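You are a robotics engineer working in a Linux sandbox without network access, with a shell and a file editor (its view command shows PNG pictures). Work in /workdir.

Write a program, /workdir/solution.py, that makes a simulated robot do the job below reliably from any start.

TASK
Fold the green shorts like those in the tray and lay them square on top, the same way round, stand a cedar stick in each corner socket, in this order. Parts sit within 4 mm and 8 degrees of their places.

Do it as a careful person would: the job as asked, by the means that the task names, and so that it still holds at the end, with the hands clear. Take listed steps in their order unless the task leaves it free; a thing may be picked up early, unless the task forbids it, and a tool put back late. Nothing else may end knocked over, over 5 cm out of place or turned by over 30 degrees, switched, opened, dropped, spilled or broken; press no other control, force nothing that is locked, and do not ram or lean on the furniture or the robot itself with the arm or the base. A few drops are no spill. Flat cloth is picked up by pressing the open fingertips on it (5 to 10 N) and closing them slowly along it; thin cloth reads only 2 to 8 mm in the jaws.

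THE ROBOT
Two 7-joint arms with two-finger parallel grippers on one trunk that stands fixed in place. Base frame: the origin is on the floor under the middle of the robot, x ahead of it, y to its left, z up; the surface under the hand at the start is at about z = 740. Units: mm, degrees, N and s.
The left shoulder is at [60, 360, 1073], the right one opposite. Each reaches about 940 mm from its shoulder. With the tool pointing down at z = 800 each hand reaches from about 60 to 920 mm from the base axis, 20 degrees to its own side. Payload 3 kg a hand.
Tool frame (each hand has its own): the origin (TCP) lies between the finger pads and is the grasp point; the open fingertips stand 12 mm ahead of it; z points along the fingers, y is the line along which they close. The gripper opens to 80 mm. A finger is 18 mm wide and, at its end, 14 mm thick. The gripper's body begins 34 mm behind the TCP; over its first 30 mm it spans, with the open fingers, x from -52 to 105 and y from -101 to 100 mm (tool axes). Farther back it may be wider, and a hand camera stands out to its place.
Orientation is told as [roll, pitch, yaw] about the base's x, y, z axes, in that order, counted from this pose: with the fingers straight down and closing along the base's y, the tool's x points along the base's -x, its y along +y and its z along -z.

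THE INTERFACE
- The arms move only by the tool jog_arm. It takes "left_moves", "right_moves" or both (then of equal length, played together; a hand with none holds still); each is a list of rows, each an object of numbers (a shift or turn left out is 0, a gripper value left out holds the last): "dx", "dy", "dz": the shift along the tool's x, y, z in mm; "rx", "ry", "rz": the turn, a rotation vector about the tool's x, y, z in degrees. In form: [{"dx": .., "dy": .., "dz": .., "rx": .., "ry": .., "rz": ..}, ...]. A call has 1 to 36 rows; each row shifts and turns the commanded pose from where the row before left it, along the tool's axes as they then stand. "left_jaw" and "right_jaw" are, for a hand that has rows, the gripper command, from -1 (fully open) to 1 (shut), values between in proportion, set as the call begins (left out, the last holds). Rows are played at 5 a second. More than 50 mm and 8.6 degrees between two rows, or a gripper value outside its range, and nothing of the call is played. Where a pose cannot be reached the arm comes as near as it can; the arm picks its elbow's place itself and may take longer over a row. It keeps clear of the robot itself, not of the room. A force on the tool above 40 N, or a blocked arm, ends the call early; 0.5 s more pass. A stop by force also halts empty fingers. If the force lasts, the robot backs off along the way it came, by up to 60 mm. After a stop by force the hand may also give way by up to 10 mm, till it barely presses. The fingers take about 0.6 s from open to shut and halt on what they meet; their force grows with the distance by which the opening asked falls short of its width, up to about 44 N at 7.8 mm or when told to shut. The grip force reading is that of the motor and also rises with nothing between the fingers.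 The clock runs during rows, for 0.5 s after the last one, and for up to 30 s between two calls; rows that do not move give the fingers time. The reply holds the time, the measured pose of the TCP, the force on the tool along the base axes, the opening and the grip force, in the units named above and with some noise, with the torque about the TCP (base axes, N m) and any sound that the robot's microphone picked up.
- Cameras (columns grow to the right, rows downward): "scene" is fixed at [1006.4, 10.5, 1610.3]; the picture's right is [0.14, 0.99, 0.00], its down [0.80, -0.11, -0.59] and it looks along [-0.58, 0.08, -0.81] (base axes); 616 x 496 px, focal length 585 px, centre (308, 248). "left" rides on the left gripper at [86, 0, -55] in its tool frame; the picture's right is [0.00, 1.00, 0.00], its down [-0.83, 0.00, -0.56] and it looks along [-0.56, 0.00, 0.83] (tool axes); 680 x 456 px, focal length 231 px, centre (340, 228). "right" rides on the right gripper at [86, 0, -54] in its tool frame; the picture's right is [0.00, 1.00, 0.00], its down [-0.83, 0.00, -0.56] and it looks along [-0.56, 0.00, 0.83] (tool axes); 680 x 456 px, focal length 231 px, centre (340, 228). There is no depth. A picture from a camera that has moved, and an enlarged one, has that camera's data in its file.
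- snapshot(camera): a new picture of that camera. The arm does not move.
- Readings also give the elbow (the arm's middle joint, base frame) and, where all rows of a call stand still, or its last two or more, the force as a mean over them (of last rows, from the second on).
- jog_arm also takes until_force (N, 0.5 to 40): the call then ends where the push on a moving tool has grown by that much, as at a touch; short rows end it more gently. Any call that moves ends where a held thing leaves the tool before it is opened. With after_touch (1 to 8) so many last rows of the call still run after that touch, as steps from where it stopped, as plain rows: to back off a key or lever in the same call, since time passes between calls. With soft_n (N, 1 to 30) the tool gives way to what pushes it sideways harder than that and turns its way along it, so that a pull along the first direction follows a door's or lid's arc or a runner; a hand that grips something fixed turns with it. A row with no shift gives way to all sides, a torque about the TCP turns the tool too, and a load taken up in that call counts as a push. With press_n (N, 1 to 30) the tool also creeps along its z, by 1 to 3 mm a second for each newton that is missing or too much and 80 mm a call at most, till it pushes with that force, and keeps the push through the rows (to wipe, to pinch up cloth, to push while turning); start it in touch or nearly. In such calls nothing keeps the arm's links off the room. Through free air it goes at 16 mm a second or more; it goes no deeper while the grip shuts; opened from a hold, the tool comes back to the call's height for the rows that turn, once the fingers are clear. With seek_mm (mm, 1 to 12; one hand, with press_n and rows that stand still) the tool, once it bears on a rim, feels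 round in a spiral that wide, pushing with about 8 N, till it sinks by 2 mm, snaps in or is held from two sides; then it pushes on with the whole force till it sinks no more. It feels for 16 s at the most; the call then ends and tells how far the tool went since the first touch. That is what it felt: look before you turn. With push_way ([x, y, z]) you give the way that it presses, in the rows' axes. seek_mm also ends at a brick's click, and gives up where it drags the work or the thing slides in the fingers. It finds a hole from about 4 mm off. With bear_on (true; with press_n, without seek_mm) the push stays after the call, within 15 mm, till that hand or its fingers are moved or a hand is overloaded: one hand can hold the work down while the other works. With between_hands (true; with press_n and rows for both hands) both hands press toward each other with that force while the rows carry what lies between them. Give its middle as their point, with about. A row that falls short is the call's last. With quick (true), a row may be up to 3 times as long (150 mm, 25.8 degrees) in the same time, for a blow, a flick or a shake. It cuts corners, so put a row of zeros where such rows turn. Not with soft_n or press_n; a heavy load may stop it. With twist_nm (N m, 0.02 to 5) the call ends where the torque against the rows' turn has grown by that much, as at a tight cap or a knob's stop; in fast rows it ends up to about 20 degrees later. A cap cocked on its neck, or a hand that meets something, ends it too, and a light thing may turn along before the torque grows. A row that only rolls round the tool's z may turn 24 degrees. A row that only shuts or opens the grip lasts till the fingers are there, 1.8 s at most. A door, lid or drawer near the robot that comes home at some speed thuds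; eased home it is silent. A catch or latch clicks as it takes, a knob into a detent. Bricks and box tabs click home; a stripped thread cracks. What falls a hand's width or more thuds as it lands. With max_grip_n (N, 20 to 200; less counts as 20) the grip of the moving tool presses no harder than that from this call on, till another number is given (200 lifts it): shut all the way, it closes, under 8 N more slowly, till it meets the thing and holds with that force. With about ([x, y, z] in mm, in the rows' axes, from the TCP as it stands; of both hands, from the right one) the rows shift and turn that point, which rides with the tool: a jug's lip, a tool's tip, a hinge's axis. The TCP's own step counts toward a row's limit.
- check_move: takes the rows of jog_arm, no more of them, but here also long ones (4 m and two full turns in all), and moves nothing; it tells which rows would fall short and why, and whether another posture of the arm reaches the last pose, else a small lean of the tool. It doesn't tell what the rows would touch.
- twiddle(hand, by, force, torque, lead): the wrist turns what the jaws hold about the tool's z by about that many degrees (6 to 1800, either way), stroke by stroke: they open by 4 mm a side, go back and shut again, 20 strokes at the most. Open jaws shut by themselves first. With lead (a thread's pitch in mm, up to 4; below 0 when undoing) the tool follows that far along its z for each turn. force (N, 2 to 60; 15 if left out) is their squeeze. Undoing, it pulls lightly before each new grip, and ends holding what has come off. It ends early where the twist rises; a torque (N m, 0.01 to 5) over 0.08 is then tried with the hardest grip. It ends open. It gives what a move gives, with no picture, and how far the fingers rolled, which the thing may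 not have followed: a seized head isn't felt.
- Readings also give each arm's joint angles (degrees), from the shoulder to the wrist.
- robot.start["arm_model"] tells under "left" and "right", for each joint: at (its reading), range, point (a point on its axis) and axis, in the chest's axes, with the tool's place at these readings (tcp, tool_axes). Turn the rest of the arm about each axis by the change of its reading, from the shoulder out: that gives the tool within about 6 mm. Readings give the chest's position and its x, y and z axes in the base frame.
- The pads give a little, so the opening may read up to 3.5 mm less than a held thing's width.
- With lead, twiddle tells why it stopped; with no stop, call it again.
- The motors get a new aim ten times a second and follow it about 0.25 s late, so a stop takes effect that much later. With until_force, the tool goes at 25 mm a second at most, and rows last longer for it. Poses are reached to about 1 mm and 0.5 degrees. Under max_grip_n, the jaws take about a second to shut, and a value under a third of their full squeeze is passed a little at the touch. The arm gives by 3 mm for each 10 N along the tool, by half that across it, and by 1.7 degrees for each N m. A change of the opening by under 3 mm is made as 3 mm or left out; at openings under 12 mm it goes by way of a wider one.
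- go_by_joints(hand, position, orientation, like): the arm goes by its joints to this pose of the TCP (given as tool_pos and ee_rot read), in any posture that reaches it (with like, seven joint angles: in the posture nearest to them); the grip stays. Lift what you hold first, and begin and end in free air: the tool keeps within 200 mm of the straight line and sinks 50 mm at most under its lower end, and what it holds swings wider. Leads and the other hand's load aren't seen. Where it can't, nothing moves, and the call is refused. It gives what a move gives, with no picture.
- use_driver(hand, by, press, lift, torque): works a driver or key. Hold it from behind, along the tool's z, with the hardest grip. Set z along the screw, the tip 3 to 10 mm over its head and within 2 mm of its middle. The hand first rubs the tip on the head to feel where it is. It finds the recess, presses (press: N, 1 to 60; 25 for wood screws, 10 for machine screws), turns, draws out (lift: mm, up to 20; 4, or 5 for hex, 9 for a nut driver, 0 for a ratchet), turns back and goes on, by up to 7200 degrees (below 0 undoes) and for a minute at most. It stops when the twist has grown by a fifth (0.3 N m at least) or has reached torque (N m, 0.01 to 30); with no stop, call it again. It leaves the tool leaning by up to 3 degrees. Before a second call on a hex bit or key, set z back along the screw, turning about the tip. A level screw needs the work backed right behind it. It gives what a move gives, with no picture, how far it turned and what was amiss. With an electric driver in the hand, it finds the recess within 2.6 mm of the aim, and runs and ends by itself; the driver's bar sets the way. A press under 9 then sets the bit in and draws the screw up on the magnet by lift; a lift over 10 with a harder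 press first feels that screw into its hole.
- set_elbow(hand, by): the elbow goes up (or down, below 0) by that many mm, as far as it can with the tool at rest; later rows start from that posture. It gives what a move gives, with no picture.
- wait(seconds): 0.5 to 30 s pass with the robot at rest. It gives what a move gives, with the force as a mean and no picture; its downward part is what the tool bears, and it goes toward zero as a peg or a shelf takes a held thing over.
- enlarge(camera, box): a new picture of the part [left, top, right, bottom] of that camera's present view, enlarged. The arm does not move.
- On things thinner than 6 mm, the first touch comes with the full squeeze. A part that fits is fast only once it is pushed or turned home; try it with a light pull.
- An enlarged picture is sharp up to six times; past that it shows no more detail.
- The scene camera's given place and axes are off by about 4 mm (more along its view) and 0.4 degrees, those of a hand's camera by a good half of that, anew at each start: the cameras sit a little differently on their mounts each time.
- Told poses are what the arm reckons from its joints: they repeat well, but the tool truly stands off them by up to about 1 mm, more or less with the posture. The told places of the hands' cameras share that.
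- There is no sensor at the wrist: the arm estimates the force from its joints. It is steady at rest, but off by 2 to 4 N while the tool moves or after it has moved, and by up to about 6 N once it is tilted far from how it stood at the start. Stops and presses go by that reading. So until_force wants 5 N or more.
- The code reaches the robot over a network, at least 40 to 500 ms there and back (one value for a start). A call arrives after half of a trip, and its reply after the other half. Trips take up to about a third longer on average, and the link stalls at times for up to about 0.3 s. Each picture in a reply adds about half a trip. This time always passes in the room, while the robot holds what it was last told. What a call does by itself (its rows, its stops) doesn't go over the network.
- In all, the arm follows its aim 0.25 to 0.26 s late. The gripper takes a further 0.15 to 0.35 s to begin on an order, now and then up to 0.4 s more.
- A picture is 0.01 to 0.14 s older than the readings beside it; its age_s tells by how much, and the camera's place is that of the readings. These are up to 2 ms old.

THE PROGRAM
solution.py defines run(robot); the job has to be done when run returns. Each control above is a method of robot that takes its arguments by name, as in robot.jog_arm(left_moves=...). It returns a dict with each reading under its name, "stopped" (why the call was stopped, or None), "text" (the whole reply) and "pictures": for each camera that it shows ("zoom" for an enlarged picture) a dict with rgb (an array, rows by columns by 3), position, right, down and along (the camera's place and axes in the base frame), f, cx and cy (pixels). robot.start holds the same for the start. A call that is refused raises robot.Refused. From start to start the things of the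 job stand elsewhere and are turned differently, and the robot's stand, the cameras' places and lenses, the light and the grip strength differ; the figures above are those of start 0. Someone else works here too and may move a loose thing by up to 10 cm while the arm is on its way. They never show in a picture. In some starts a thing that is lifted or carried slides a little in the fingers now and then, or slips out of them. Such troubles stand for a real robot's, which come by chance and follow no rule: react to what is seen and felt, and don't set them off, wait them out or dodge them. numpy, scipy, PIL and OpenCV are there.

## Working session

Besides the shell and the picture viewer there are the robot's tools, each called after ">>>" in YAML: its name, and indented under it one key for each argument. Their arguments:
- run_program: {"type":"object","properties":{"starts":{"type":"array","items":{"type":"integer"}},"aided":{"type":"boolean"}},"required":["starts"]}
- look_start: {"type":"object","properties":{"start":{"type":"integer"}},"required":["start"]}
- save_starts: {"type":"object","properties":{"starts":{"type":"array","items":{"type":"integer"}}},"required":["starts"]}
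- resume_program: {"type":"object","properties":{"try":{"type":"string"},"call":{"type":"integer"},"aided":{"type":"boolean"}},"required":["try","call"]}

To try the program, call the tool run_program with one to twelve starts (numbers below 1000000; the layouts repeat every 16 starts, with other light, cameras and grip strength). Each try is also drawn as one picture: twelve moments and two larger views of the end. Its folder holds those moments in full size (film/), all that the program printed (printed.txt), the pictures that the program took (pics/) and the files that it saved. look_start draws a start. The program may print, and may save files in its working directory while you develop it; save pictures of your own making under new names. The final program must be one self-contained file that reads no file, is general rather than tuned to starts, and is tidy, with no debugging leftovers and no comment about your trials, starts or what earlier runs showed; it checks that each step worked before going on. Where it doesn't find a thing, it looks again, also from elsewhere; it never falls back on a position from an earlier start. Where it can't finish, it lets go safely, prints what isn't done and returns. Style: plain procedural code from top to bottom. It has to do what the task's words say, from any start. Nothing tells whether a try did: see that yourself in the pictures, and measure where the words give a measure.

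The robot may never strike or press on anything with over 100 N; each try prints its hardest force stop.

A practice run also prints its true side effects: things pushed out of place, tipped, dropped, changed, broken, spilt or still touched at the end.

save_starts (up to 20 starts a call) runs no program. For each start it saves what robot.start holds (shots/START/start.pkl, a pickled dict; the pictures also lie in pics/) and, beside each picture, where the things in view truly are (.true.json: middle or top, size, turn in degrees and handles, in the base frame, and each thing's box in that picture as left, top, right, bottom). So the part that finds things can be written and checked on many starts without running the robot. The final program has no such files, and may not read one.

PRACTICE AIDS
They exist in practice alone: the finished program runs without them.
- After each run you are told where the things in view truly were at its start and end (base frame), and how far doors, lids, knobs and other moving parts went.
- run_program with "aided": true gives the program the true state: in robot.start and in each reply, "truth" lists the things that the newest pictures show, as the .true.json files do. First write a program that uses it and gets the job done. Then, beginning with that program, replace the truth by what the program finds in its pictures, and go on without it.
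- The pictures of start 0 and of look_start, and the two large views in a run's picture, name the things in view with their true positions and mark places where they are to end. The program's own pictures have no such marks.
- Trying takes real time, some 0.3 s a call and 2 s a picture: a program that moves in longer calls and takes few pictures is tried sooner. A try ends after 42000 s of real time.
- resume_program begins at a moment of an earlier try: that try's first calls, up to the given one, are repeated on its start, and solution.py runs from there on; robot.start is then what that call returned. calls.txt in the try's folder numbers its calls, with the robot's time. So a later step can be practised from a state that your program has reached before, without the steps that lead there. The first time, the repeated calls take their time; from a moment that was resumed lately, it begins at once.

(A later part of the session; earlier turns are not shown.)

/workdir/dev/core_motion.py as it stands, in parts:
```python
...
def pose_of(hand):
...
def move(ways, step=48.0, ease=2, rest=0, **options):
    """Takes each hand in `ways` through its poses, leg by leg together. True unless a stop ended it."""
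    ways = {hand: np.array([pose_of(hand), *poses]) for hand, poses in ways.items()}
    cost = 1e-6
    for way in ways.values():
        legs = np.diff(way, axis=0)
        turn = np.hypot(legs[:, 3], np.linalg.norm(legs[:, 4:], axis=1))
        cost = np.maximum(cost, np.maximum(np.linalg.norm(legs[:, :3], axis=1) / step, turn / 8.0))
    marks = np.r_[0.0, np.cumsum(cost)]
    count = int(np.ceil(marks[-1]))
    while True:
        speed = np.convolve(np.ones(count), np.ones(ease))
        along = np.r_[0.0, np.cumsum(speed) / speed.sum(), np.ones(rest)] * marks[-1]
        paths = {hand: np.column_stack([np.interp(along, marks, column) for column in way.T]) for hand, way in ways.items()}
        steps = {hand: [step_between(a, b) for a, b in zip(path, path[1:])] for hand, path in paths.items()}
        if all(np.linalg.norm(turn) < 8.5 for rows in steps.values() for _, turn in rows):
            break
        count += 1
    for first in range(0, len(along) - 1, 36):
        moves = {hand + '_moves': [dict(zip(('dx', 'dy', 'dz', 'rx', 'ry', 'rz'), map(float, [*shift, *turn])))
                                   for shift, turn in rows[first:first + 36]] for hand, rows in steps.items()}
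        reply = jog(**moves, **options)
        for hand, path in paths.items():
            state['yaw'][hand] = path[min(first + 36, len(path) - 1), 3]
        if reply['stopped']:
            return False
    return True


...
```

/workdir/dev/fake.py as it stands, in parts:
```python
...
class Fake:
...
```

```bash
cd /workdir; cat dev/core_cloth.py dev/hook.py dev/build.py
```

```text
# ---------------------------------------------------------------- handling cloth

def holds_cloth(*hands):
    return all(1 < opening(hand) < 25 for hand in hands)


def pinch(poses, width):
    """Presses the open fingertips on the cloth, closes them and lifts a little. A hand that misses tries again, wider."""
    approach = {hand: [clear_of_things(hand), raised(p, 90)] for hand, p in poses.items()}
    need(travel(approach, **{hand + '_jaw': jaw(width) for hand in poses}), 'a hand cannot get to the cloth')
    for wider, force in ((0, 7), (16, 9), (32, 10)):
        widths = dict.fromkeys(poses, min(width + wider, 80))
        if wider:
            grip(widths)
        move({hand: [p] for hand, p in poses.items()}, ease=3)
        grip(widths, rows=4, press_n=force)
        grip(dict.fromkeys(poses, 0), rows=5, press_n=force, max_grip_n=100)
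        [state['robot'].snapshot(camera=hand) for hand in poses if PICS]  #dev
        move({hand: [raised(pose_of(hand), 30)] for hand in poses}, step=25)
        poses = {hand: p for hand, p in poses.items() if not holds_cloth(hand)}
        if not poses:
            return
        print('missed', sys._getframe(1).f_code.co_name, *poses)  #dev
    raise RuntimeError('the cloth is not caught')


def find_shorts(hand, xy, height, meanwhile=None):
    """Looks for the shorts from over this place, then from elsewhere. Gives the places they cover and the picture."""
    for place in (xy, xy + [-40, 220 * SIDE[hand]], xy + [-40, -330 * SIDE[hand]]):
        picture = view(hand, place, height, meanwhile)
        points = cloth_in(picture, place)
        if len(points) > 1000:
            return points, picture
    raise RuntimeError('the shorts are not to be seen')


def easy_yaw(hand, xy, yaw):
    middle = bearing(hand, xy) - SIDE[hand] * 5
    return middle + wrap(yaw - middle, 180)


def at_tip(hand, points, way, depth):
    """The pose that pinches the outline's farthest tip along `way` from its two sides."""
    tip, inward = tip_of(points, way)
    return reaching(hand, pose(tip + depth * inward, TABLE + 17, easy_yaw(hand, tip, heading(inward))), 24)


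def side_by_side(x, y, z, span, yaws, most=80, lean=0):
    return {hand: reaching(hand, pose((x, y + SIDE[hand] * span / 2), z, yaws[hand], (lean, 0)), most) for hand in HANDS}


def span_of_hands():
    return np.linalg.norm(pose_of('left')[:3] - pose_of('right')[:3])


def carry_cloth(*pairs, **options):
    need(move_both(*pairs, **options) and holds_cloth(*HANDS), 'the cloth slipped from a hand')


def tighten(most):
    """Parts the hands till the cloth between them is taut, or they are this far apart. Gives their distance."""
    more = (most - span_of_hands()) / 2
    if more > 2:
        move_both({hand: pose_of(hand) + [0, SIDE[hand] * more, 0, 0, 0, 0] for hand in HANDS}, step=5, ease=1, until_force=6)
    need(holds_cloth(*HANDS), 'the cloth slipped from a hand')
    log('span', span_of_hands())  #dev
    return span_of_hands()


def trail(start, way, marks, yaw):
    """Poses of the left hand at these distances along `way` and heights over the table."""
    return [reaching('left', pose(start + way * distance, TABLE + height, yaw), 50) for distance, height in marks]


def put_cloth_down(edge):
    """Lays whatever the hands hold on the free part of the table, and takes them away."""
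    holders = [hand for hand in HANDS if holds_cloth(hand)][:1]
    for hand in HANDS:
        if hand not in holders:
            grip({hand: 60})
            travel(to_rest(hand))
    for hand in holders:
        yaw = np.clip(pose_of(hand)[3], -70, 70) * (hand == 'left') + 60 * (hand == 'right')
        above = reaching(hand, raised(pose_of(hand), max(TABLE + 500 - pose_of(hand)[2], 0)))
        move({hand: [above] + [reaching(hand, pose((max(edge + 190, 600), 190), TABLE + height, yaw)) for height in (560, 110)]}, ease=3)
        grip({hand: 60})
        travel(to_rest(hand))


# ---------------------------------------------------------------- spreading the shorts
# Hung by one point, the shorts trail a corner of a hem lowest; hung by that, the other leg's.

def pick_up_shorts(tray):
    """The left hand takes the shorts wherever they lie, and holds them high."""
    points, _ = find_shorts('left', np.array([620.0, 230.0]), 520, to_rest('right'))
    on_table = points[(np.abs(points - tray[:2]) > TRAY_HALF + 35).any(axis=1)]
    if len(on_table) > 2000:
        middle = on_table.mean(axis=0)
        tail = on_table[np.argmax(np.linalg.norm(on_table - middle, axis=1))] - middle
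        place = on_table[np.argmin(np.linalg.norm(on_table - middle - 0.42 * tail, axis=1))]
        p = reaching('left', pose(place, TABLE + 32, easy_yaw('left', place, heading(tail))), 20)
        need(travel({'left': [raised(p, 100)]}, left_jaw=jaw(60)), 'a hand cannot get to the cloth')
        move({'left': [p]})
        grip({'left': 0}, max_grip_n=100)
        move({'left': [raised(p, 40)]})
        if not holds_cloth('left'):
            pinch({'left': raised(p, -13)}, 60)
    else:
        middle = tray[:2] + [-30, 70]
        pinch({'left': reaching('left', pose(middle, PILE_TOP + 36, -45), 20)}, 60)
    need(move({'left': [reaching('left', pose(middle, TABLE + 440, 0))]}), 'the cloth slipped from a hand')


def take_first_corner(start):
    """Trails the hanging shorts over the table, lets go, and takes the tip that trailed last."""
    way = unit(78)
    path = trail(start, way, [(0, 650), (50, 560), (540, 120), (620, 80)], 0)
    need(move({'left': path[:1]}, ease=4, rest=2) and move({'left': path[1:]}, step=40, ease=3), 'the cloth slipped from a hand')
    grip({'left': 60})
    points, _ = find_shorts('left', start + way * 280, 450)
    pinch({'left': at_tip('left', points, -way, 22)}, 60)


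def take_second_corner(start):
    """The left hand hangs the shorts by their corner and trails their lower end, whose tip the right hand takes."""
    way, p = unit(65), pose_of('left')
    path = trail(start, way, [(0, 705), (35, 645), (130, 615), (380, 435)], -110)
    lifting = trail(p[:2], way, [(100, 310)], p[3]) + trail(p[:2], way, [(100, 660)], -110)
    need(move({'left': lifting + path[:1]}, ease=5, rest=2) and move({'left': path[1:]}, step=40, ease=3), 'the cloth slipped from a hand')
    points = cloth_in(view('right', start + way * 100, 330), start + way * 100)
    need(len(points) > 1000 and holds_cloth('left'), 'the lower end of the shorts is not to be seen')
    pinch({'right': at_tip('right', points, -way, 20)}, 56)


def lay_by_corners(near):
    """Stretches the shorts between the hands and lays them down away from the robot, their lower edge at x = near."""
    def hands(x, z):
        return side_by_side(x, CLOTH_LINE, TABLE + z, span, {'left': -90, 'right': 90})

    span, far = min(span_of_hands(), 530) - 10, 845
    carry_cloth({hand: raised(pose_of(hand), 150 if pose_of(hand)[2] < TABLE + 160 else 20) for hand in HANDS},
                hands(near + 40, 550), ease=4, rest=1)
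    span = min(tighten(605) - 40, 550)
    carry_cloth(hands(near - 15, 495), ease=3, rest=3)
    carry_cloth(hands(near + 25, 420), hands(near + 110, 380), hands(far, 460 + near - far), step=35, ease=3)
    grip(dict.fromkeys(HANDS, 70))


def spread_shorts(tray, edge):
    """Gets the shorts lying open with their waistband toward the robot. Gives the places they cover."""
    start, near = np.array([max(edge + 125, 490), 75]), max(edge + 55, 455)
    pick_up_shorts(tray)
    take_first_corner(start)
    take_second_corner(start)
    for regrips_left in (2, 1, 0):
        lay_by_corners(near)
        points, picture = find_shorts('left', np.array([near + 130, CLOTH_LINE]), 520, to_rest('right'))
        left, right = tip_of(points, unit(152))[0], tip_of(points, unit(208))[0]
        log('waist', np.linalg.norm(left - right), len(points) * 4)  #dev
        need(area_of(points) > 112000, 'the shorts lie bunched')
        if 230 < np.linalg.norm(left - right) < 410 and band_between(picture, left, right):
            return points
        need(regrips_left, 'the waistband is not found')
        nearer = 'right' if tip_of(points, unit(180))[0][1] < CLOTH_LINE + 30 else 'left'
        print('regrip', nearer)  #dev
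        pinch({hand: at_tip(hand, points, unit(180 if hand == nearer else 75 * SIDE[hand]), 20) for hand in HANDS}, 56)


def open_legs(points, edge):
    """Peels the shorts up by the waist till the legs' inner flaps fall open, and lays them back. Gives the places held."""
    def hands(x, z, most, lean):
        return side_by_side(x, CLOTH_LINE, TABLE + z, span, {'left': -45, 'right': 45}, most, lean)

    corners = {hand: at_tip(hand, points, unit(180 - 28 * SIDE[hand]), 19) for hand in HANDS}
    for hand in HANDS:
        corners[hand][3] = -45 * SIDE[hand]
    pinch(corners, 54)
    span, start, end = span_of_hands() - 6, pose_of('left')[0], max(edge - 45, 390)
    height = 385
    height = [385, 345][LANE % 2]  #dev
    top = min(start + height + 10, 835)
    carry_cloth(hands(start + 110, 160, 30, 10), hands(top, height, 80, 15), step=40, ease=3, rest=3)
    if span < 320:
        span = tighten(335) - 6
    carry_cloth(hands(top - 25, min(top - end - 10, height - 20), 80, 15), hands(end + 60, 90, 10, 10), hands(end, 24, 0, 4), step=35, ease=3)
    held = {hand: pose_of(hand)[:2] for hand in HANDS}
    grip(dict.fromkeys(HANDS, 60))
    return held


# ---------------------------------------------------------------- folding the shorts

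def take_side_seams(waist):
    """Each hand pinches a side seam where the fold across is to run."""
    points, _ = find_shorts('left', (waist['left'] + waist['right']) / 2 + [220, 0], 540, to_rest('right'))
    log('area', area_of(points))  #dev
    seams = {}
    for hand in HANDS:
        ring = points[(np.abs(np.linalg.norm(points - waist[hand], axis=1) - FOLD_DEPTH) < 2) & (points[:, 0] > waist[hand][0])]
        need(len(ring), 'the shorts do not lie flat')
        seam = ring[np.argmax(SIDE[hand] * ring[:, 1])]
        seams[hand] = reaching(hand, pose(seam - [0, 15 * SIDE[hand]], TABLE + 17, 90 - (hand == 'left') * 2), 16)
    log('seams', seams['left'][:2], seams['right'][:2])  #dev
    pinch(seams, 40)


def lay_folded_across(pile):
    """Hangs the shorts from their side seams and lays them down doubled, the right half on the pile. Gives the places held."""
    def hands(x, z, most=60, y=pile[1] + 168, drop=30):
        pair = side_by_side(x, y, TABLE + z, span, {'left': 88, 'right': 90}, most, 10)
        return {'left': raised(pair['left'], -drop), 'right': pair['right']}

    fold, span = pile[0] - 133, span_of_hands() - 6
    carry_cloth({hand: raised(pose_of(hand), 145) for hand in HANDS}, hands(pose_of('left')[0], 330, y=CLOTH_LINE - 40, drop=0),
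                hands(fold + 200, 390, drop=0), ease=4, rest=1)
    span = tighten(540) - 6
    need(span > 470, 'the side seams are not caught')
    carry_cloth(hands(fold + 375, 355), ease=3, rest=3)
    carry_cloth(hands(fold + 335, 315), hands(fold + 255, 280), hands(fold + 150, 195, 10), hands(fold + 55, 108, 0), hands(fold, 59, 0),
                step=30, ease=3)
    held = {hand: pose_of(hand)[:2] for hand in HANDS}
    grip(dict.fromkeys(HANDS, 40))
    travel({'left': [clear_of_things('left'), pose((580, 480), TABLE + 240, 60)], 'right': [raised(pose_of('right'), 90)]})
    return held


def fold_along(held):
    """Turns the left half over onto the right: the right hand leads with the hem, the left follows with the fold."""
    middle = (held['left'] + held['right']) / 2
    picture = view('right', middle + [130, 20], 480)
    left_hem = tip_of(cloth_in(picture, middle + [130, 0]), unit(55))[0]
    right_hem = tip_of(cloth_in(picture, middle + [130, 0], z=PILE_TOP + 7), unit(-60))[0]
    log('hems', left_hem - held['left'], right_hem - held['right'])  #dev
    need(np.linalg.norm(left_hem - held['left'] - [175, 40]) < 60, 'the left leg does not lie flat')
    move({'right': [pose(middle + [180, 60], TABLE + 220, 190)]})
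    pinch({'right': reaching('right', pose(left_hem + 17 * unit(225), TABLE + 17, 205), 26)}, 46)
    need(move({'right': [pose(held['left'] + 172 * unit(-36), TABLE + 55, 144, (6, 8))]}, step=30, ease=3), 'the cloth slipped from a hand')
    pinch({'left': pose(held['left'] + [3, -4], TABLE + 17, 88, (0, -12))}, 36)
    pairs = []
    for x, y, z, hem_way, hem_rise, yaw in ((25, 205, 110, -42, 10, 80), (75, 125, 200, -50, 0, 50), (100, 20, 235, -55, -15, 20),
                                            (95, -90, 210, -54, -40, -10), (75, -175, 120, -45, 0, -30)):
        xy = middle + [x, y]
        pairs.append({'left': pose(xy, TABLE + z, min(yaw, bearing('left', xy) + 105), 10 * unit(hem_way) + [0, -25]),
                      'right': pose(xy + 165 * unit(hem_way), TABLE + z + hem_rise, hem_way + 180, [0, 5] - 8 * unit(hem_way))})
    last = pairs[-1]
    last['right'][:3] = [*(right_hem + 15 * unit(135)), PILE_TOP + 28]
    apart = last['left'][:3] - last['right'][:3]
    last['left'][:3] = last['right'][:3] + apart * 168 / np.linalg.norm(apart)
    carry_cloth(*pairs, step=30, ease=3)
    move({'right': [raised(last['right'], -9)]})
    grip({'right': 36})
    move({'right': [raised(pose_of('right'), 90), pose((640, -580), TABLE + 260, 120)]})
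    closing = [pose(held['right'] + [55, 45], PILE_TOP + 82, -45, (10, -15)), pose(held['right'] + [25, 0], PILE_TOP + 47, -85, (12, -12)),
               pose(held['right'], PILE_TOP + 25, -90, (12, -12))]
    need(move({'left': closing}, step=20, ease=3), 'the cloth slipped from a hand')
    grip({'left': 36})
    travel({'left': [raised(pose_of('left'), 100), REST['left']]})


def smooth(pile):
    """Strokes the top layer toward its open edge, which turns back a corner that lies folded over."""
    for x, y in ((-105, -150), (-40, -140), (30, -110), (105, -70)):
        start, end = (pose(pile + [x, y + lead], PILE_TOP + 32, 90) for lead in (130, 0))
        move({'right': [raised(start, 60), start, end, raised(end, 60)]}, step=30, right_jaw=jaw(20))


def inspect(pile):
    look_from_above('right', pile, 460)
    picture = close_up('right', [*pile, PILE_TOP + 12], 230)
    H = np.array(G()['own_corners']); print('rel', (H - [*pile, 778]).astype(int).tolist(), (np.array(G()['neck']) - [*pile, 778]).astype(int).tolist(), G()['top_z'])  #dev
    return picture


def fold_shorts(tray, pile, edge):
    for attempt in range(2):
        try:
            points = spread_shorts(tray, edge)
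            if DIRECT:  #dev
                take_side_seams({h: tip_of(points, unit(180 - 28 * SIDE[h]))[0] + [9, -5 * SIDE[h]] for h in HANDS})  #dev
            else:  #dev
                take_side_seams(open_legs(points, edge))
            fold_along(lay_folded_across(pile))
            inspect(pile)
            smooth(pile)
            inspect(pile)
            return True
        except RuntimeError as trouble:
            print('Starting the fold again:', trouble, state['robot'].t)
            put_cloth_down(edge)
            if state['robot'].t > 260: return False  #dev
    return False


def run(robot):
    state.update(robot=robot, reply=robot.start, yaw={'left': -70.0, 'right': 70.0})
    begin(robot)  #dev
    try:
        home, edge = survey()
        row = np.array([[max(edge + 60, 525) + 70 * place, min(home[1], WORK_PLACE[1]) - 222] for place in (3, 2, 1, 0)])
        clear_sticks_away(home, edge, row)
        tray, picture = bring_tray(home, WORK_PLACE)
        outline = pile_in(picture, tray[:2], 260)
        pile = (outline.min(axis=0) + outline.max(axis=0)) / 2
        log('pile', pile, np.ptp(outline, axis=0), true('folded blue shorts')[0]['centre'])  #dev
        folded = fold_shorts(tray, pile, edge)
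        tray, empty = fill_sockets(tray, edge, row)
        bring_tray(tray, home, by_sticks=not empty)
        print('empty', empty)
    except RuntimeError as trouble:
        print('Not done:', trouble)
    travel({**to_rest('left'), **to_rest('right')})

# ======== dev hook ========
import pickle, sys
class Spy:
    def __init__(s, robot):
        s.r = robot; s.start = robot.start; s.Refused = robot.Refused; s.n = 0; s.log = open('log.txt', 'w'); s.truth = robot.start.get('truth'); s.t = 0; s.tag = ''
    def note(s, *a):
        s.log.write('# ' + ' '.join(str(np.round(x, 1).tolist()) if isinstance(x, (np.ndarray, float, np.floating)) else str(x) for x in a) + '\n'); s.log.flush()
    def __getattr__(s, name):
        def call(**kw):
            try: r = getattr(s.r, name)(**kw)
            except s.Refused as e:
                s.note('REFUSED', name, str(e)[:200]); raise
            s.n += 1
            f = sys._getframe(1); names = []
            while f and f.f_code.co_name != 'run': names.append(f.f_code.co_name); f = f.f_back
            skip = ('jog', 'move', 'move_both', 'grip', 'travel', 'view', 'close_up', 'look_from_above', 'find_shorts', 'carry_cloth', '<listcomp>', 'call')
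            names = [n for n in names if n not in skip] + ['run', 'run']
            s.tag = names[0] if names[0] != 'pinch' else 'pinch_' + names[1]
            s.t = r.get('clock', s.t)
            opts = {k: (round(v, 2) if isinstance(v, float) else v) for k, v in kw.items() if not k.endswith('_moves') and not isinstance(v, list)}
            line = f'{s.n} t={s.t} {name} <{s.tag}> {opts}'
            for h in HANDS:
                if h + '_moves' in kw or kw.get('hand') == h:
                    if h + '_tool_pos' in r:
                        line += f" | {h[0].upper()}[{len(kw.get(h + '_moves', []))}] {r[h + '_tool_pos']} {r[h + '_ee_rot']} F{r[h + '_contact_force']} w{r[h + '_grip_width']} q{[int(q) for q in r[h + '_joint angles']]}"
            if r.get('stopped'): line += ' STOP ' + r['stopped'][:80]
            for l in r['text'].split('\n'):
                if 'short' in l or 'sound' in l or 'heard' in l or 'left the' in l or 'slid' in l: line += ' !! ' + l[:150]
            if r.get('pictures'):
                s.truth = r.get('truth')
                for c, p in r['pictures'].items():
                    q = dict(p); q['rgb'] = cv2.imencode('.png', p['rgb'])[1]; q['truth'] = s.truth; q['tag'] = s.tag; q['hands'] = {h: pose_of(h) for h in HANDS}
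                    pickle.dump(q, open(f'p{s.n:03d}.pkl', 'wb'))
                line += ' tag=' + s.tag
                for t in s.truth or []:
                    if 'own_corners' in t: line += f" TRUE H{[[int(v) for v in c] for c in t['own_corners'][:2]]} W{[[int(v) for v in c] for c in t['own_corners'][2:]]} N{[int(v) for v in t['neck']]} top{t['top_z']} open{t['lies_open']}"
            s.log.write(line + '\n'); s.log.flush()
            return r
        return call
def begin(robot):
    spy = Spy(robot)
    state['robot'] = spy
    global LANE, DIRECT
    LANE = LANES.get(robot.start['left_tool_pos'][0], 0); DIRECT = LANE in (0, 1, 2, 3)
    return spy
PICS = False
def true(name):
    return [t for t in state['robot'].truth or [] if t['name'] == name]
def log(*a):
    state['robot'].note(*a)
def tag(t):
    state['robot'].tag = t
def G():
    return true('green shorts')[0]
# usage: build.py start start ... (dev build, lane index by start) | build.py final
import sys,pickle
parts=[open('/workdir/dev/'+f).read() for f in ('core_motion.py','core_see.py','core_things.py','core_sticks.py','core_cloth.py')]
src='\n'.join(parts)
if sys.argv[1]=='final':
    src=''.join(l for l in src.splitlines(True) if not l.rstrip().endswith('#dev'))
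else:
    lanes={pickle.load(open(f'/workdir/shots/{k}/start.pkl','rb'))['left_tool_pos'][0]:i for i,k in enumerate(sys.argv[1:]) if k!='-'}
    src+=open('/workdir/dev/hook.py').read()+f'\nLANES={lanes}\n'
open('/workdir/solution.py','w').write(src)
```

```bash
cd /workdir; cat dev/fake.py; cat tmp/f9.py; cat tmp/data.py
```

```text
# kinematic stand-in: checks rows, reach and joint limits offline (no physics)
import sys,pickle,json,numpy as np,os
sys.path.insert(0,'/workdir/dev'); import kin
from scipy.spatial.transform import Rotation as Rot
class Refused(Exception): pass
class Fake:
    Refused=Refused
    def __init__(s,k):
        s.start=pickle.load(open(f'/workdir/shots/{k}/start.pkl','rb')); th={}
        for c in ('scene','left','right'):
            for t in json.load(open(f'/workdir/shots/{k}/pics/000_{c}.true.json'))['things']: th[(t['name'],tuple(t['centre']))]=t
        s.start['truth']=list(th.values()); s.r=dict(s.start); s.r['pictures']={}
        s.q={h:np.array(s.start[h+'_joint angles']) for h in ('left','right')}
    def jog_arm(s,**kw):
        n=0; Q={h:[] for h in ('left','right')}
        for h in ('left','right'):
            if h+'_moves' not in kw: continue
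            p=np.array(s.r[h+'_tool_pos'],float); R=Rot.from_euler('xyz',s.r[h+'_ee_rot'],degrees=True).as_matrix()@np.diag([-1.,1,-1]); worst=(0,0); n=len(kw[h+'_moves']); assert 1<=n<=36
            for row in kw[h+'_moves']:
                d=np.array([row.get(k,0) for k in('dx','dy','dz')]); w=np.array([row.get(k,0) for k in('rx','ry','rz')],float)
                assert np.linalg.norm(d)<=50 and (np.linalg.norm(w)<=8.6 or (abs(w[2])<=24 and not w[:2].any() and not d.any())),row
                p=p+R@d; R=R@Rot.from_rotvec(w,degrees=True).as_matrix()
                s.q[h],e,a=kin.ik(h,p,R,s.q[h],iters=40); worst=max(worst,(round(e),round(a))); Q[h].append(s.q[h])
            if worst[0]>2 or worst[1]>1: print('   SHORT',h,worst,p.round(),s.q[h].round())
            s.r[h+'_tool_pos']=p.round(1).tolist(); s.r[h+'_ee_rot']=Rot.from_matrix(R@np.diag([-1.,1,-1])).as_euler('xyz',degrees=True).round(2).tolist(); s.r[h+'_joint angles']=s.q[h].tolist()
            if h+'_jaw' in kw: s.r[h+'_grip_width']=max(3,(1-kw[h+'_jaw'])*40)
        g=min((gap(*[Q[h][i] if Q[h] else s.q[h] for h in Q]),i) for i in range(n))
        if g[0]<25: print('   CLOSE',g,n,s.r['left_tool_pos'],s.r['right_tool_pos'])
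        s.r['clock']=round(s.r['clock']+n*.2+.8,1); return dict(s.r)
    def go_by_joints(s,hand,position,orientation,like):
        print('   BYJOINTS',hand,np.round(position),s.q[hand].round())
        s.q[hand],e,a=kin.ik(hand,np.array(position),Rot.from_euler('xyz',orientation,degrees=True).as_matrix()@np.diag([-1.,1,-1]),like)
        s.r[hand+'_tool_pos']=position; s.r[hand+'_ee_rot']=orientation; s.r[hand+'_joint angles']=s.q[hand].tolist(); return dict(s.r)
    def snapshot(s,camera):
        s.r['clock']=round(s.r['clock']+.4,1); return dict(s.r,pictures={camera:s.start['pictures'][camera]})
    def enlarge(s,camera,box):
        s.r['clock']=round(s.r['clock']+.4,1); return dict(s.r,pictures={'zoom':s.start['pictures'][camera]})

def balls(h,q):
    x,R,P,A=kin.fk(h,q,True); out=[]
    for a,b,r in ((P[1],P[3],65),(P[3],P[5],58),(P[5],P[6],52),(x-R[:,2]*250,x-R[:,2]*110,48),(x-R[:,2]*66-R[:,1]*72,x-R[:,2]*66+R[:,1]*72,33),(x-R[:,2]*70,x-R[:,2]*70+R[:,0]*85,25),(x,x-R[:,2]*40,18)):
        out+=[[*(a+(b-a)*t),r] for t in np.linspace(0,1,9)]
    return np.array(out)
def gap(ql,qr):
    a,b=balls('left',ql),balls('right',qr); return round((np.linalg.norm(a[:,None,:3]-b[None,:,:3],axis=2)-a[:,None,3]-b[None,:,3]).min())
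import sys,os; sys.path.insert(0,'/workdir/dev'); os.makedirs('/workdir/tmp/fk',exist_ok=True); os.chdir('/workdir/tmp/fk')
from fake import Fake
import cv2
src=open('/workdir/solution.py').read()
for k in map(int,sys.argv[1:]):
    ns={}; exec(src,ns); np=ns['np']; r=Fake(k); print('start',k)
    g=[t for t in r.start['truth'] if t['name']=='green shorts'][0]
    def poly(pts):
        m=np.zeros((1000,1000),np.uint8); cv2.fillPoly(m,[(np.array(pts)/2+[0,400]).astype(np.int32)],1); j,i=np.nonzero(m); return np.c_[i*2.,j*2.-800]
    def cloth_in(pic,c,**k):
        t=ns['state']['robot'].tag; c=np.array(c,float); u=ns['unit']
        if t=='heap': return poly([c+[190,0],c+[0,100],c-[100,0],c-[0,100]])
        if t in('lay1','lay2'): return poly([c-u(70)*(60 if t=='lay2' else 150),c+u(20)*150,c+u(120)*150])
        if t=='flatH': return poly([c+[-90,185],c+[-100,-185],c+[250,-280],c+[250,280]])
        if t=='flatW': return poly([c+[-235,185],c+[-235,-185],c+[220,-300],c+[220,300]])
        if t=='crossed': return poly([c+q for q in ([-135,242],[50,290],[55,190],[140,158],[140,-205],[50,-233],[45,-323],[-135,-287])])
        return poly([c+[100,0],c+[0,100],c-[100,0],c-[0,100]])
    ns['cloth_in']=cloth_in; ns['G']=lambda:g; cnt=[0]
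    def band(*a):
        cnt[0]+=1; return cnt[0]>1
    ns['band_between']=band
    ot=ns['tighten']; ns['tighten']=lambda m,f:ot({700:640,570:524,370:335}[m],f)
    old=ns['tag']; ns['tag']=lambda t:(old(t),print(' .',t,end=''))
    ns['run'](r); print(r.r['clock'])
import sys,glob,json,os,time; sys.path.insert(0,'/workdir/dev'); from sheet import *
exec(open('/workdir/dev/core_motion.py').read()+open('/workdir/dev/core_see.py').read()+open('/workdir/dev/core_things.py').read())
def starts(cams=('right','left','scene')):
    for d in sorted(glob.glob('/workdir/shots/*'),key=lambda d:int(d.split('/')[-1])):
        if not os.path.exists(d+'/start.pkl'): continue
        s=pickle.load(open(d+'/start.pkl','rb'))
        for c in cams:
            p=dict(s['pictures'][c]); p['truth']=json.load(open(f'{d}/pics/000_{c}.true.json'))['things']; p['name']=d.split('/')[-1]+c; yield p
def T(p,n): return [t for t in p['truth'] or [] if t['name']==n]
```

View /workdir/start0/pics/000_scene.png

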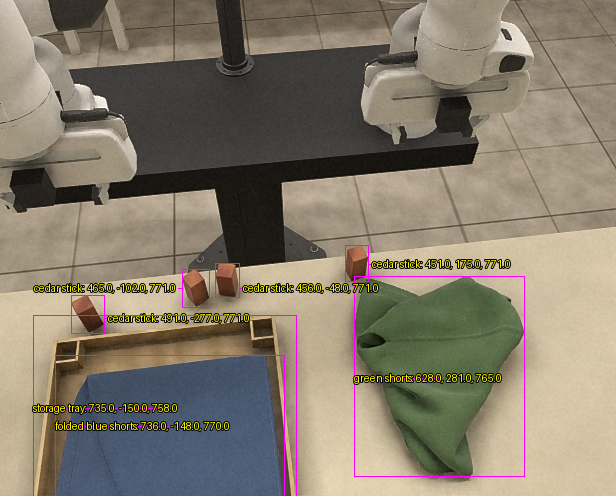

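```bash
cd /workdir; cat > tmp/f10.py <<'EOF'
import sys,os; sys.path.insert(0,'/workdir/dev'); os.makedirs('/workdir/tmp/fk',exist_ok=True); os.chdir('/workdir/tmp/fk')
from fake import Fake
import cv2, numpy as np
src=open('/workdir/solution.py').read()
def poly(pts):
    m=np.zeros((1000,1000),np.uint8); cv2.fillPoly(m,[(np.array(pts)/2+[0,400]).astype(np.int32)],1); j,i=np.nonzero(m); return np.c_[i*2.,j*2.-800]
def caller(n=2):
    f=sys._getframe(n); out=[]
    while f: out.append(f.f_code.co_name); f=f.f_back
    return out
for k in map(int,sys.argv[1:]):
    ns={}; exec(src,ns); r=Fake(k); print('start',k); u=ns['unit']
    T=lambda n:[t for t in r.start['truth'] if t['name']==n]
    g=T('green shorts')[0]; tray=np.array([*T('storage tray')[0]['centre'][:2],0.]); edge=tray[0]-320
    sticks=[np.array([*t['centre'][:2],t['yaw']],float) for t in T('cedar stick')]
    W={'held':None,'last':''}
    oj=r.jog_arm
    def jog(**kw):
        c=[n for n in caller() if n in('survey','park_stick','slide_tray','find_tray','pick_up_shorts','take_first_corner','take_second_corner','lay_by_corners','spread_shorts','open_legs','take_side_seams','lay_folded_across','fold_along','smooth','inspect','socket_stick','fill_sockets','run')][0]
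        if c!=W['last']: print(' .'+c[:9],end=''); W['last']=c
        p0=ns['pose_of']('right'); out=oj(**kw); p1=np.array(out['right_tool_pos'])
        if kw.get('right_jaw')==1 and W['held'] is None:
            near=[s for s in sticks if np.linalg.norm(s[:2]-p1[:2])<15]
            if c=='slide_tray':
                W['held']='tray'; r.r['left_grip_width']=r.r['right_grip_width']=28 if near else 6
            elif near and c in('park_stick','socket_stick'):
                W['held']=near[0]; r.r['right_grip_width']=28
        elif kw.get('right_jaw',1)<1: W['held']=None
        if W['held'] is not None:
            if kw.get('right_jaw')==1 and not isinstance(W['held'],str): r.r['right_grip_width']=28
            if isinstance(W['held'],str):
                d=p1[:2]-p0[:2]
                for s in sticks:
                    if (np.abs(s[:2]-tray[:2])<[200,175]).all(): s[:2]+=d
                tray[:2]+=d
            else:
                W['held'][:2]=p1[:2]; W['held'][2]+=out['right_ee_rot'][2]-p0[3]
        return dict(r.r)
    r.jog_arm=jog
    ns['pile_in']=lambda pic,c,rad:poly([tray[:2]+q for q in([133,150],[133,-150],[-133,-150],[-133,150])])
    ns['tray_in']=lambda pic,guess:tray.copy()
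    ns['table_edge']=lambda pic,t:edge
    ns['sticks_in']=lambda pic:[s[:2].copy() for s in sticks]
    def stick_at(pic,xy):
        s=min(sticks,key=lambda s:np.linalg.norm(s[:2]-xy)); return np.array([*s[:2],771.]),ns['Rotation'].from_euler('z',s[2],degrees=True).as_matrix()
    ns['stick_at']=stick_at
    ns['seated']=lambda pic,t,so:any(np.linalg.norm(s[:2]-tray[:2]-so)<8 for s in sticks)
    ns['fit_rims']=lambda pic,h,guess,a,b:(guess,1)
    ns['patch_at']=lambda *a:1
    ns['fit_stick']=lambda pic,patch,st,h,l:(st,0)
    def cloth_in(pic,c,**k):
        cs=caller(); c=np.array(c,float)
        if 'pick_up_shorts' in cs: c=np.array(g['centre'][:2]); return poly([c+[190,0],c+[0,100],c-[100,0],c-[0,100]])
        if 'take_first_corner' in cs: return poly([c-u(70)*150,c+u(20)*150,c+u(120)*150])
        if 'take_second_corner' in cs: return poly([c-u(70)*60,c+u(20)*150,c+u(120)*150])
        if 'spread_shorts' in cs: return poly([c+[-90,185],c+[-100,-185],c+[340,-280],c+[340,280]])
        if 'take_side_seams' in cs: return poly([c+[-235,185],c+[-235,-185],c+[220,-300],c+[220,300]])
        if 'fold_along' in cs: return poly([c+q for q in ([-135,262],[50,310],[55,210],[140,178],[140,-185],[50,-213],[45,-303],[-135,-267])])
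        return poly([c+[100,0],c+[0,100],c-[100,0],c-[0,100]])
    ns['cloth_in']=cloth_in; ns['G']=lambda:g; cnt=[0]
    def band(*a):
        cnt[0]+=1; return cnt[0]>1
    ns['band_between']=band
    ns['true']=lambda n:T(n)
    ns['run'](r); print(r.r['clock'])
EOF
python tmp/f10.py 9 6 2>&1 | cut -c1-260
```

```text
start 9
 .survey .find_tray .run .park_stic .run .park_stic .run .park_stic .run .park_stic .run .slide_tra .find_tray .pick_up_s .take_firs .take_seco .lay_by_co .spread_shregrip right
   SHORT left (6, 0) [910. 548. 757.] [-12.  91.  -1.  22.   1.  43.  41.]
   SHORT left (6, 0) [910. 548. 757.] [-12.  91.  -0.  22.   0.  43.  41.]
   SHORT left (6, 0) [910. 548. 757.] [-12.  91.  -0.  22.   0.  43.  41.]
   SHORT left (4, 0) [910. 548. 787.] [-12.  88.  -0.  22.   0.  45.  41.]
 .lay_by_co   SHORT left (100, 12) [ 495.  545. 1290.] [ -30.   45.  100.    9.  -90.  147. -107.]
   SHORT left (97, 11) [ 495.  588. 1290.] [ -35.   46.  100.    9.  -90.  145. -112.]
   SHORT left (151, 17) [ 440.  560. 1235.] [ -35.   47.  100.    9.  -90.  151. -111.]
   SHORT left (160, 19) [845. 560. 810.] [ -20.   96.   88.    9.  -90.   76. -101.]
   SHORT left (14, 2) [845. 560. 810.] [ -20.   96.   88.    9.  -90.   76. -101.]
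 .spread_sh   SHORT left (44, 6) [ 643.  277. 1177.] [  2.  62.  97.   9. -90. 144.   6.]
 .take_side   SHORT left (25, 3) [ 694.  288. 1209.] [  0.  60.  97.   9. -90. 134.   5.]
   SHORT left (61, 9) [756. 523. 847.] [-18.  91.  90.   9. -90.  97.  78.]
   BYJOINTS right [746.  47. 847.] [-126.  -66.  139.   62.   44.   58.  -76.]
   SHORT left (55, 8) [756. 523. 757.] [-17.  96.  55.   9. -56.  86.  78.]
   SHORT left (51, 7) [756. 523. 757.] [-17.  96.  55.   9. -56.  86.  78.]
   SHORT left (51, 7) [756. 523. 757.] [-17.  96.  55.   9. -56.  86.  78.]
   SHORT left (54, 7) [756. 523. 787.] [-18.  96.  88.   9. -89.  91.  78.]
 .lay_folde   SHORT left (75, 11) [ 716.  167. 1130.] [ 12.  66.  90.   9. -90. 113. 108.]
   SHORT left (68, 10) [ 716.  202. 1130.] [  9.  66.  91.   9. -90. 114. 105.]
   SHORT left (64, 9) [ 891.  199. 1065.] [  6.  78.  88.   9. -90.  76. 103.]
   SHORT left (220, 33) [516. 199. 769.] [ 19.  96.  34.   9. -38. 100. 112.]
   SHORT left (220, 33) [516. 199. 769.] [ 19.  96.  34.   9. -38. 100. 112.]
Traceback (most recent call last):
  File "/workdir/tmp/f10.py", line 65, in <module>
    ns['run'](r); print(r.r['clock'])
    ~~~~~~~~~^^^
  File "<string>", line 999, in run
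  File "<string>", line 976, in fold_shorts
  File "<string>", line 917, in lay_folded_across
  File "<string>", line 177, in travel
  File "<string>", line 118, in move
ValueError: fp and xp are not of the same length.
```

```bash
cd /workdir; python - <<'EOF'
import re
p='dev/core_motion.py'; s=open(p).read()
s=s.replace("""    ways = {hand: np.array([pose_of(hand), *poses]) for hand, poses in ways.items()}
""","""    most = max(len(poses) for poses in ways.values())
    ways = {hand: np.array([pose_of(hand), *poses, *[poses[-1]] * (most - len(poses))]) for hand, poses in ways.items()}
""")
open(p,'w').write(s)
p='tmp/f10.py'; s=open(p).read()
s=s.replace("if 'spread_shorts' in cs: return poly([c+[-90,185],c+[-100,-185],c+[340,-280],c+[340,280]])","if 'spread_shorts' in cs: return poly([c+[-90,185],c+[-100,-185],c+[250,-280],c+[250,280]])")
open(p,'w').write(s)
EOF
python dev/build.py 9 10 11 15 4 0 2 3 6 12 8 7; python tmp/f10.py 9 6 2>&1 | cut -c1-260
```

```text
start 9
 .survey .find_tray .run .park_stic .run .park_stic .run .park_stic .run .park_stic .run .slide_tra .find_tray .pick_up_s .take_firs .take_seco .lay_by_co .spread_shregrip right
 .lay_by_co .spread_sh .take_side .lay_folde .fold_alon   BYJOINTS right [ 635.  -54. 1149.] [-115.  -41.  119.   65.   31.  104.  -16.]
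 .inspectrel [[-146, 452, -37], [-161, 592, -37], [-186, 561, -5], [-168, 524, -28]] [-164, 631, -27] 818.0
 .smooth .inspectrel [[-146, 452, -37], [-161, 592, -37], [-186, 561, -5], [-168, 524, -28]] [-164, 631, -27] 818.0
 .find_tray .socket_st .find_tray .socket_st .find_tray .socket_st .find_tray .socket_st .find_tray   BYJOINTS right [ 681. -228. 1132.] [-127.  -53.  101.   63.   45.  114.  -23.]
 .slide_tra   BYJOINTS left [ 600.  520. 1000.] [ 129.   -9. -144.  121.   -6.   53.  -12.]
 .find_trayempty 0
 .run458.4
start 6
 .survey .find_tray .run .park_stic .run .park_stic .run .park_stic .run .park_stic .run .slide_tra .find_tray .pick_up_s .take_firs .take_seco .lay_by_co .spread_shregrip right
 .lay_by_co .spread_sh .open_legs .take_side .lay_folde .fold_alon   BYJOINTS right [ 635.  -54. 1149.] [-115.  -41.  119.   65.   31.  104.  -16.]
 .inspectrel [[90, 333, -37], [154, 459, -37], [116, 447, -5], [111, 406, -28]] [172, 493, -27] 818.0
 .smooth .inspectrel [[90, 333, -37], [154, 459, -37], [116, 447, -5], [111, 406, -28]] [172, 493, -27] 818.0
 .find_tray .socket_st .find_tray .socket_st .find_tray .socket_st .find_tray .socket_st .find_tray   BYJOINTS right [ 681. -228. 1132.] [-135.  -39.  127.   65.   26.  107.  -14.]
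 .slide_tra .find_trayempty 0
 .run463.8
```

```bash
cd /workdir; (python tmp/f10.py 11 15 10 0 3 > tmp/o1.txt 2>&1 &  python tmp/f10.py 12 8 7 4 14 > tmp/o2.txt 2>&1; wait); cat tmp/o1.txt tmp/o2.txt | grep -v inspectrel | grep -E "start|SHORT|CLOSE|Error|BYJ|Not done" | sed 's/ \.[a-z_]*//g' | cut -c1-200
```

```text
start 11
   BYJOINTS right [ 681. -228. 1132.] [-130.  -45.  114.   65.   35.  110.  -19.]
   BYJOINTS left [ 600.  520. 1000.] [ 117.  -10. -132.  120.  -10.   53.  -10.]
start 15
   BYJOINTS right [ 681. -228. 1132.] [-130.  -45.  114.   65.   34.  110.  -19.]
   BYJOINTS left [ 600.  520. 1000.] [ 101.  -17. -114.  120.  -19.   54.   -4.]
start 10
   BYJOINTS right [ 681. -228. 1132.] [-131.  -44.  116.   65.   33.  109.  -18.]
start 0
   BYJOINTS right [515. 112. 847.] [-89. -52. 127. 100.  50.  56. -28.]
   BYJOINTS right [ 681. -228. 1132.] [-127.  -51.  104.   64.   42.  113.  -22.]
start 3
   BYJOINTS right [ 681. -228. 1132.] [-129.  -46.  112.   64.   36.  110.  -19.]
start 12
   BYJOINTS right [ 681. -228. 1132.] [-129.  -46.  112.   64.   36.  110.  -19.]
start 8
   BYJOINTS right [ 681. -228. 1132.] [-129.  -46.  112.   64.   36.  110.  -19.]
start 7
   BYJOINTS right [504. 174. 847.] [-86. -61. 122.  88.  56.  63.  24.]
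   BYJOINTS right [ 681. -228. 1132.] [-127.  -53.  101.   63.   45.  114.  -23.]
start 4
   BYJOINTS right [499. 112. 847.] [-86. -51. 126. 102.  50.  54. -27.]
   BYJOINTS right [ 681. -228. 1132.] [-128.  -48.  108.   64.   39.  112.  -21.]
start 14
   BYJOINTS right [ 635.  -54. 1149.] [-115.  -41.  118.   65.   32.  104.  -17.]
   BYJOINTS right [ 681. -228. 1132.] [-135.  -39.  127.   65.   26.  107.  -14.]
   BYJOINTS left [472. -82. 878.] [111.  64. -76. 110.  69.  69.   8.]
```

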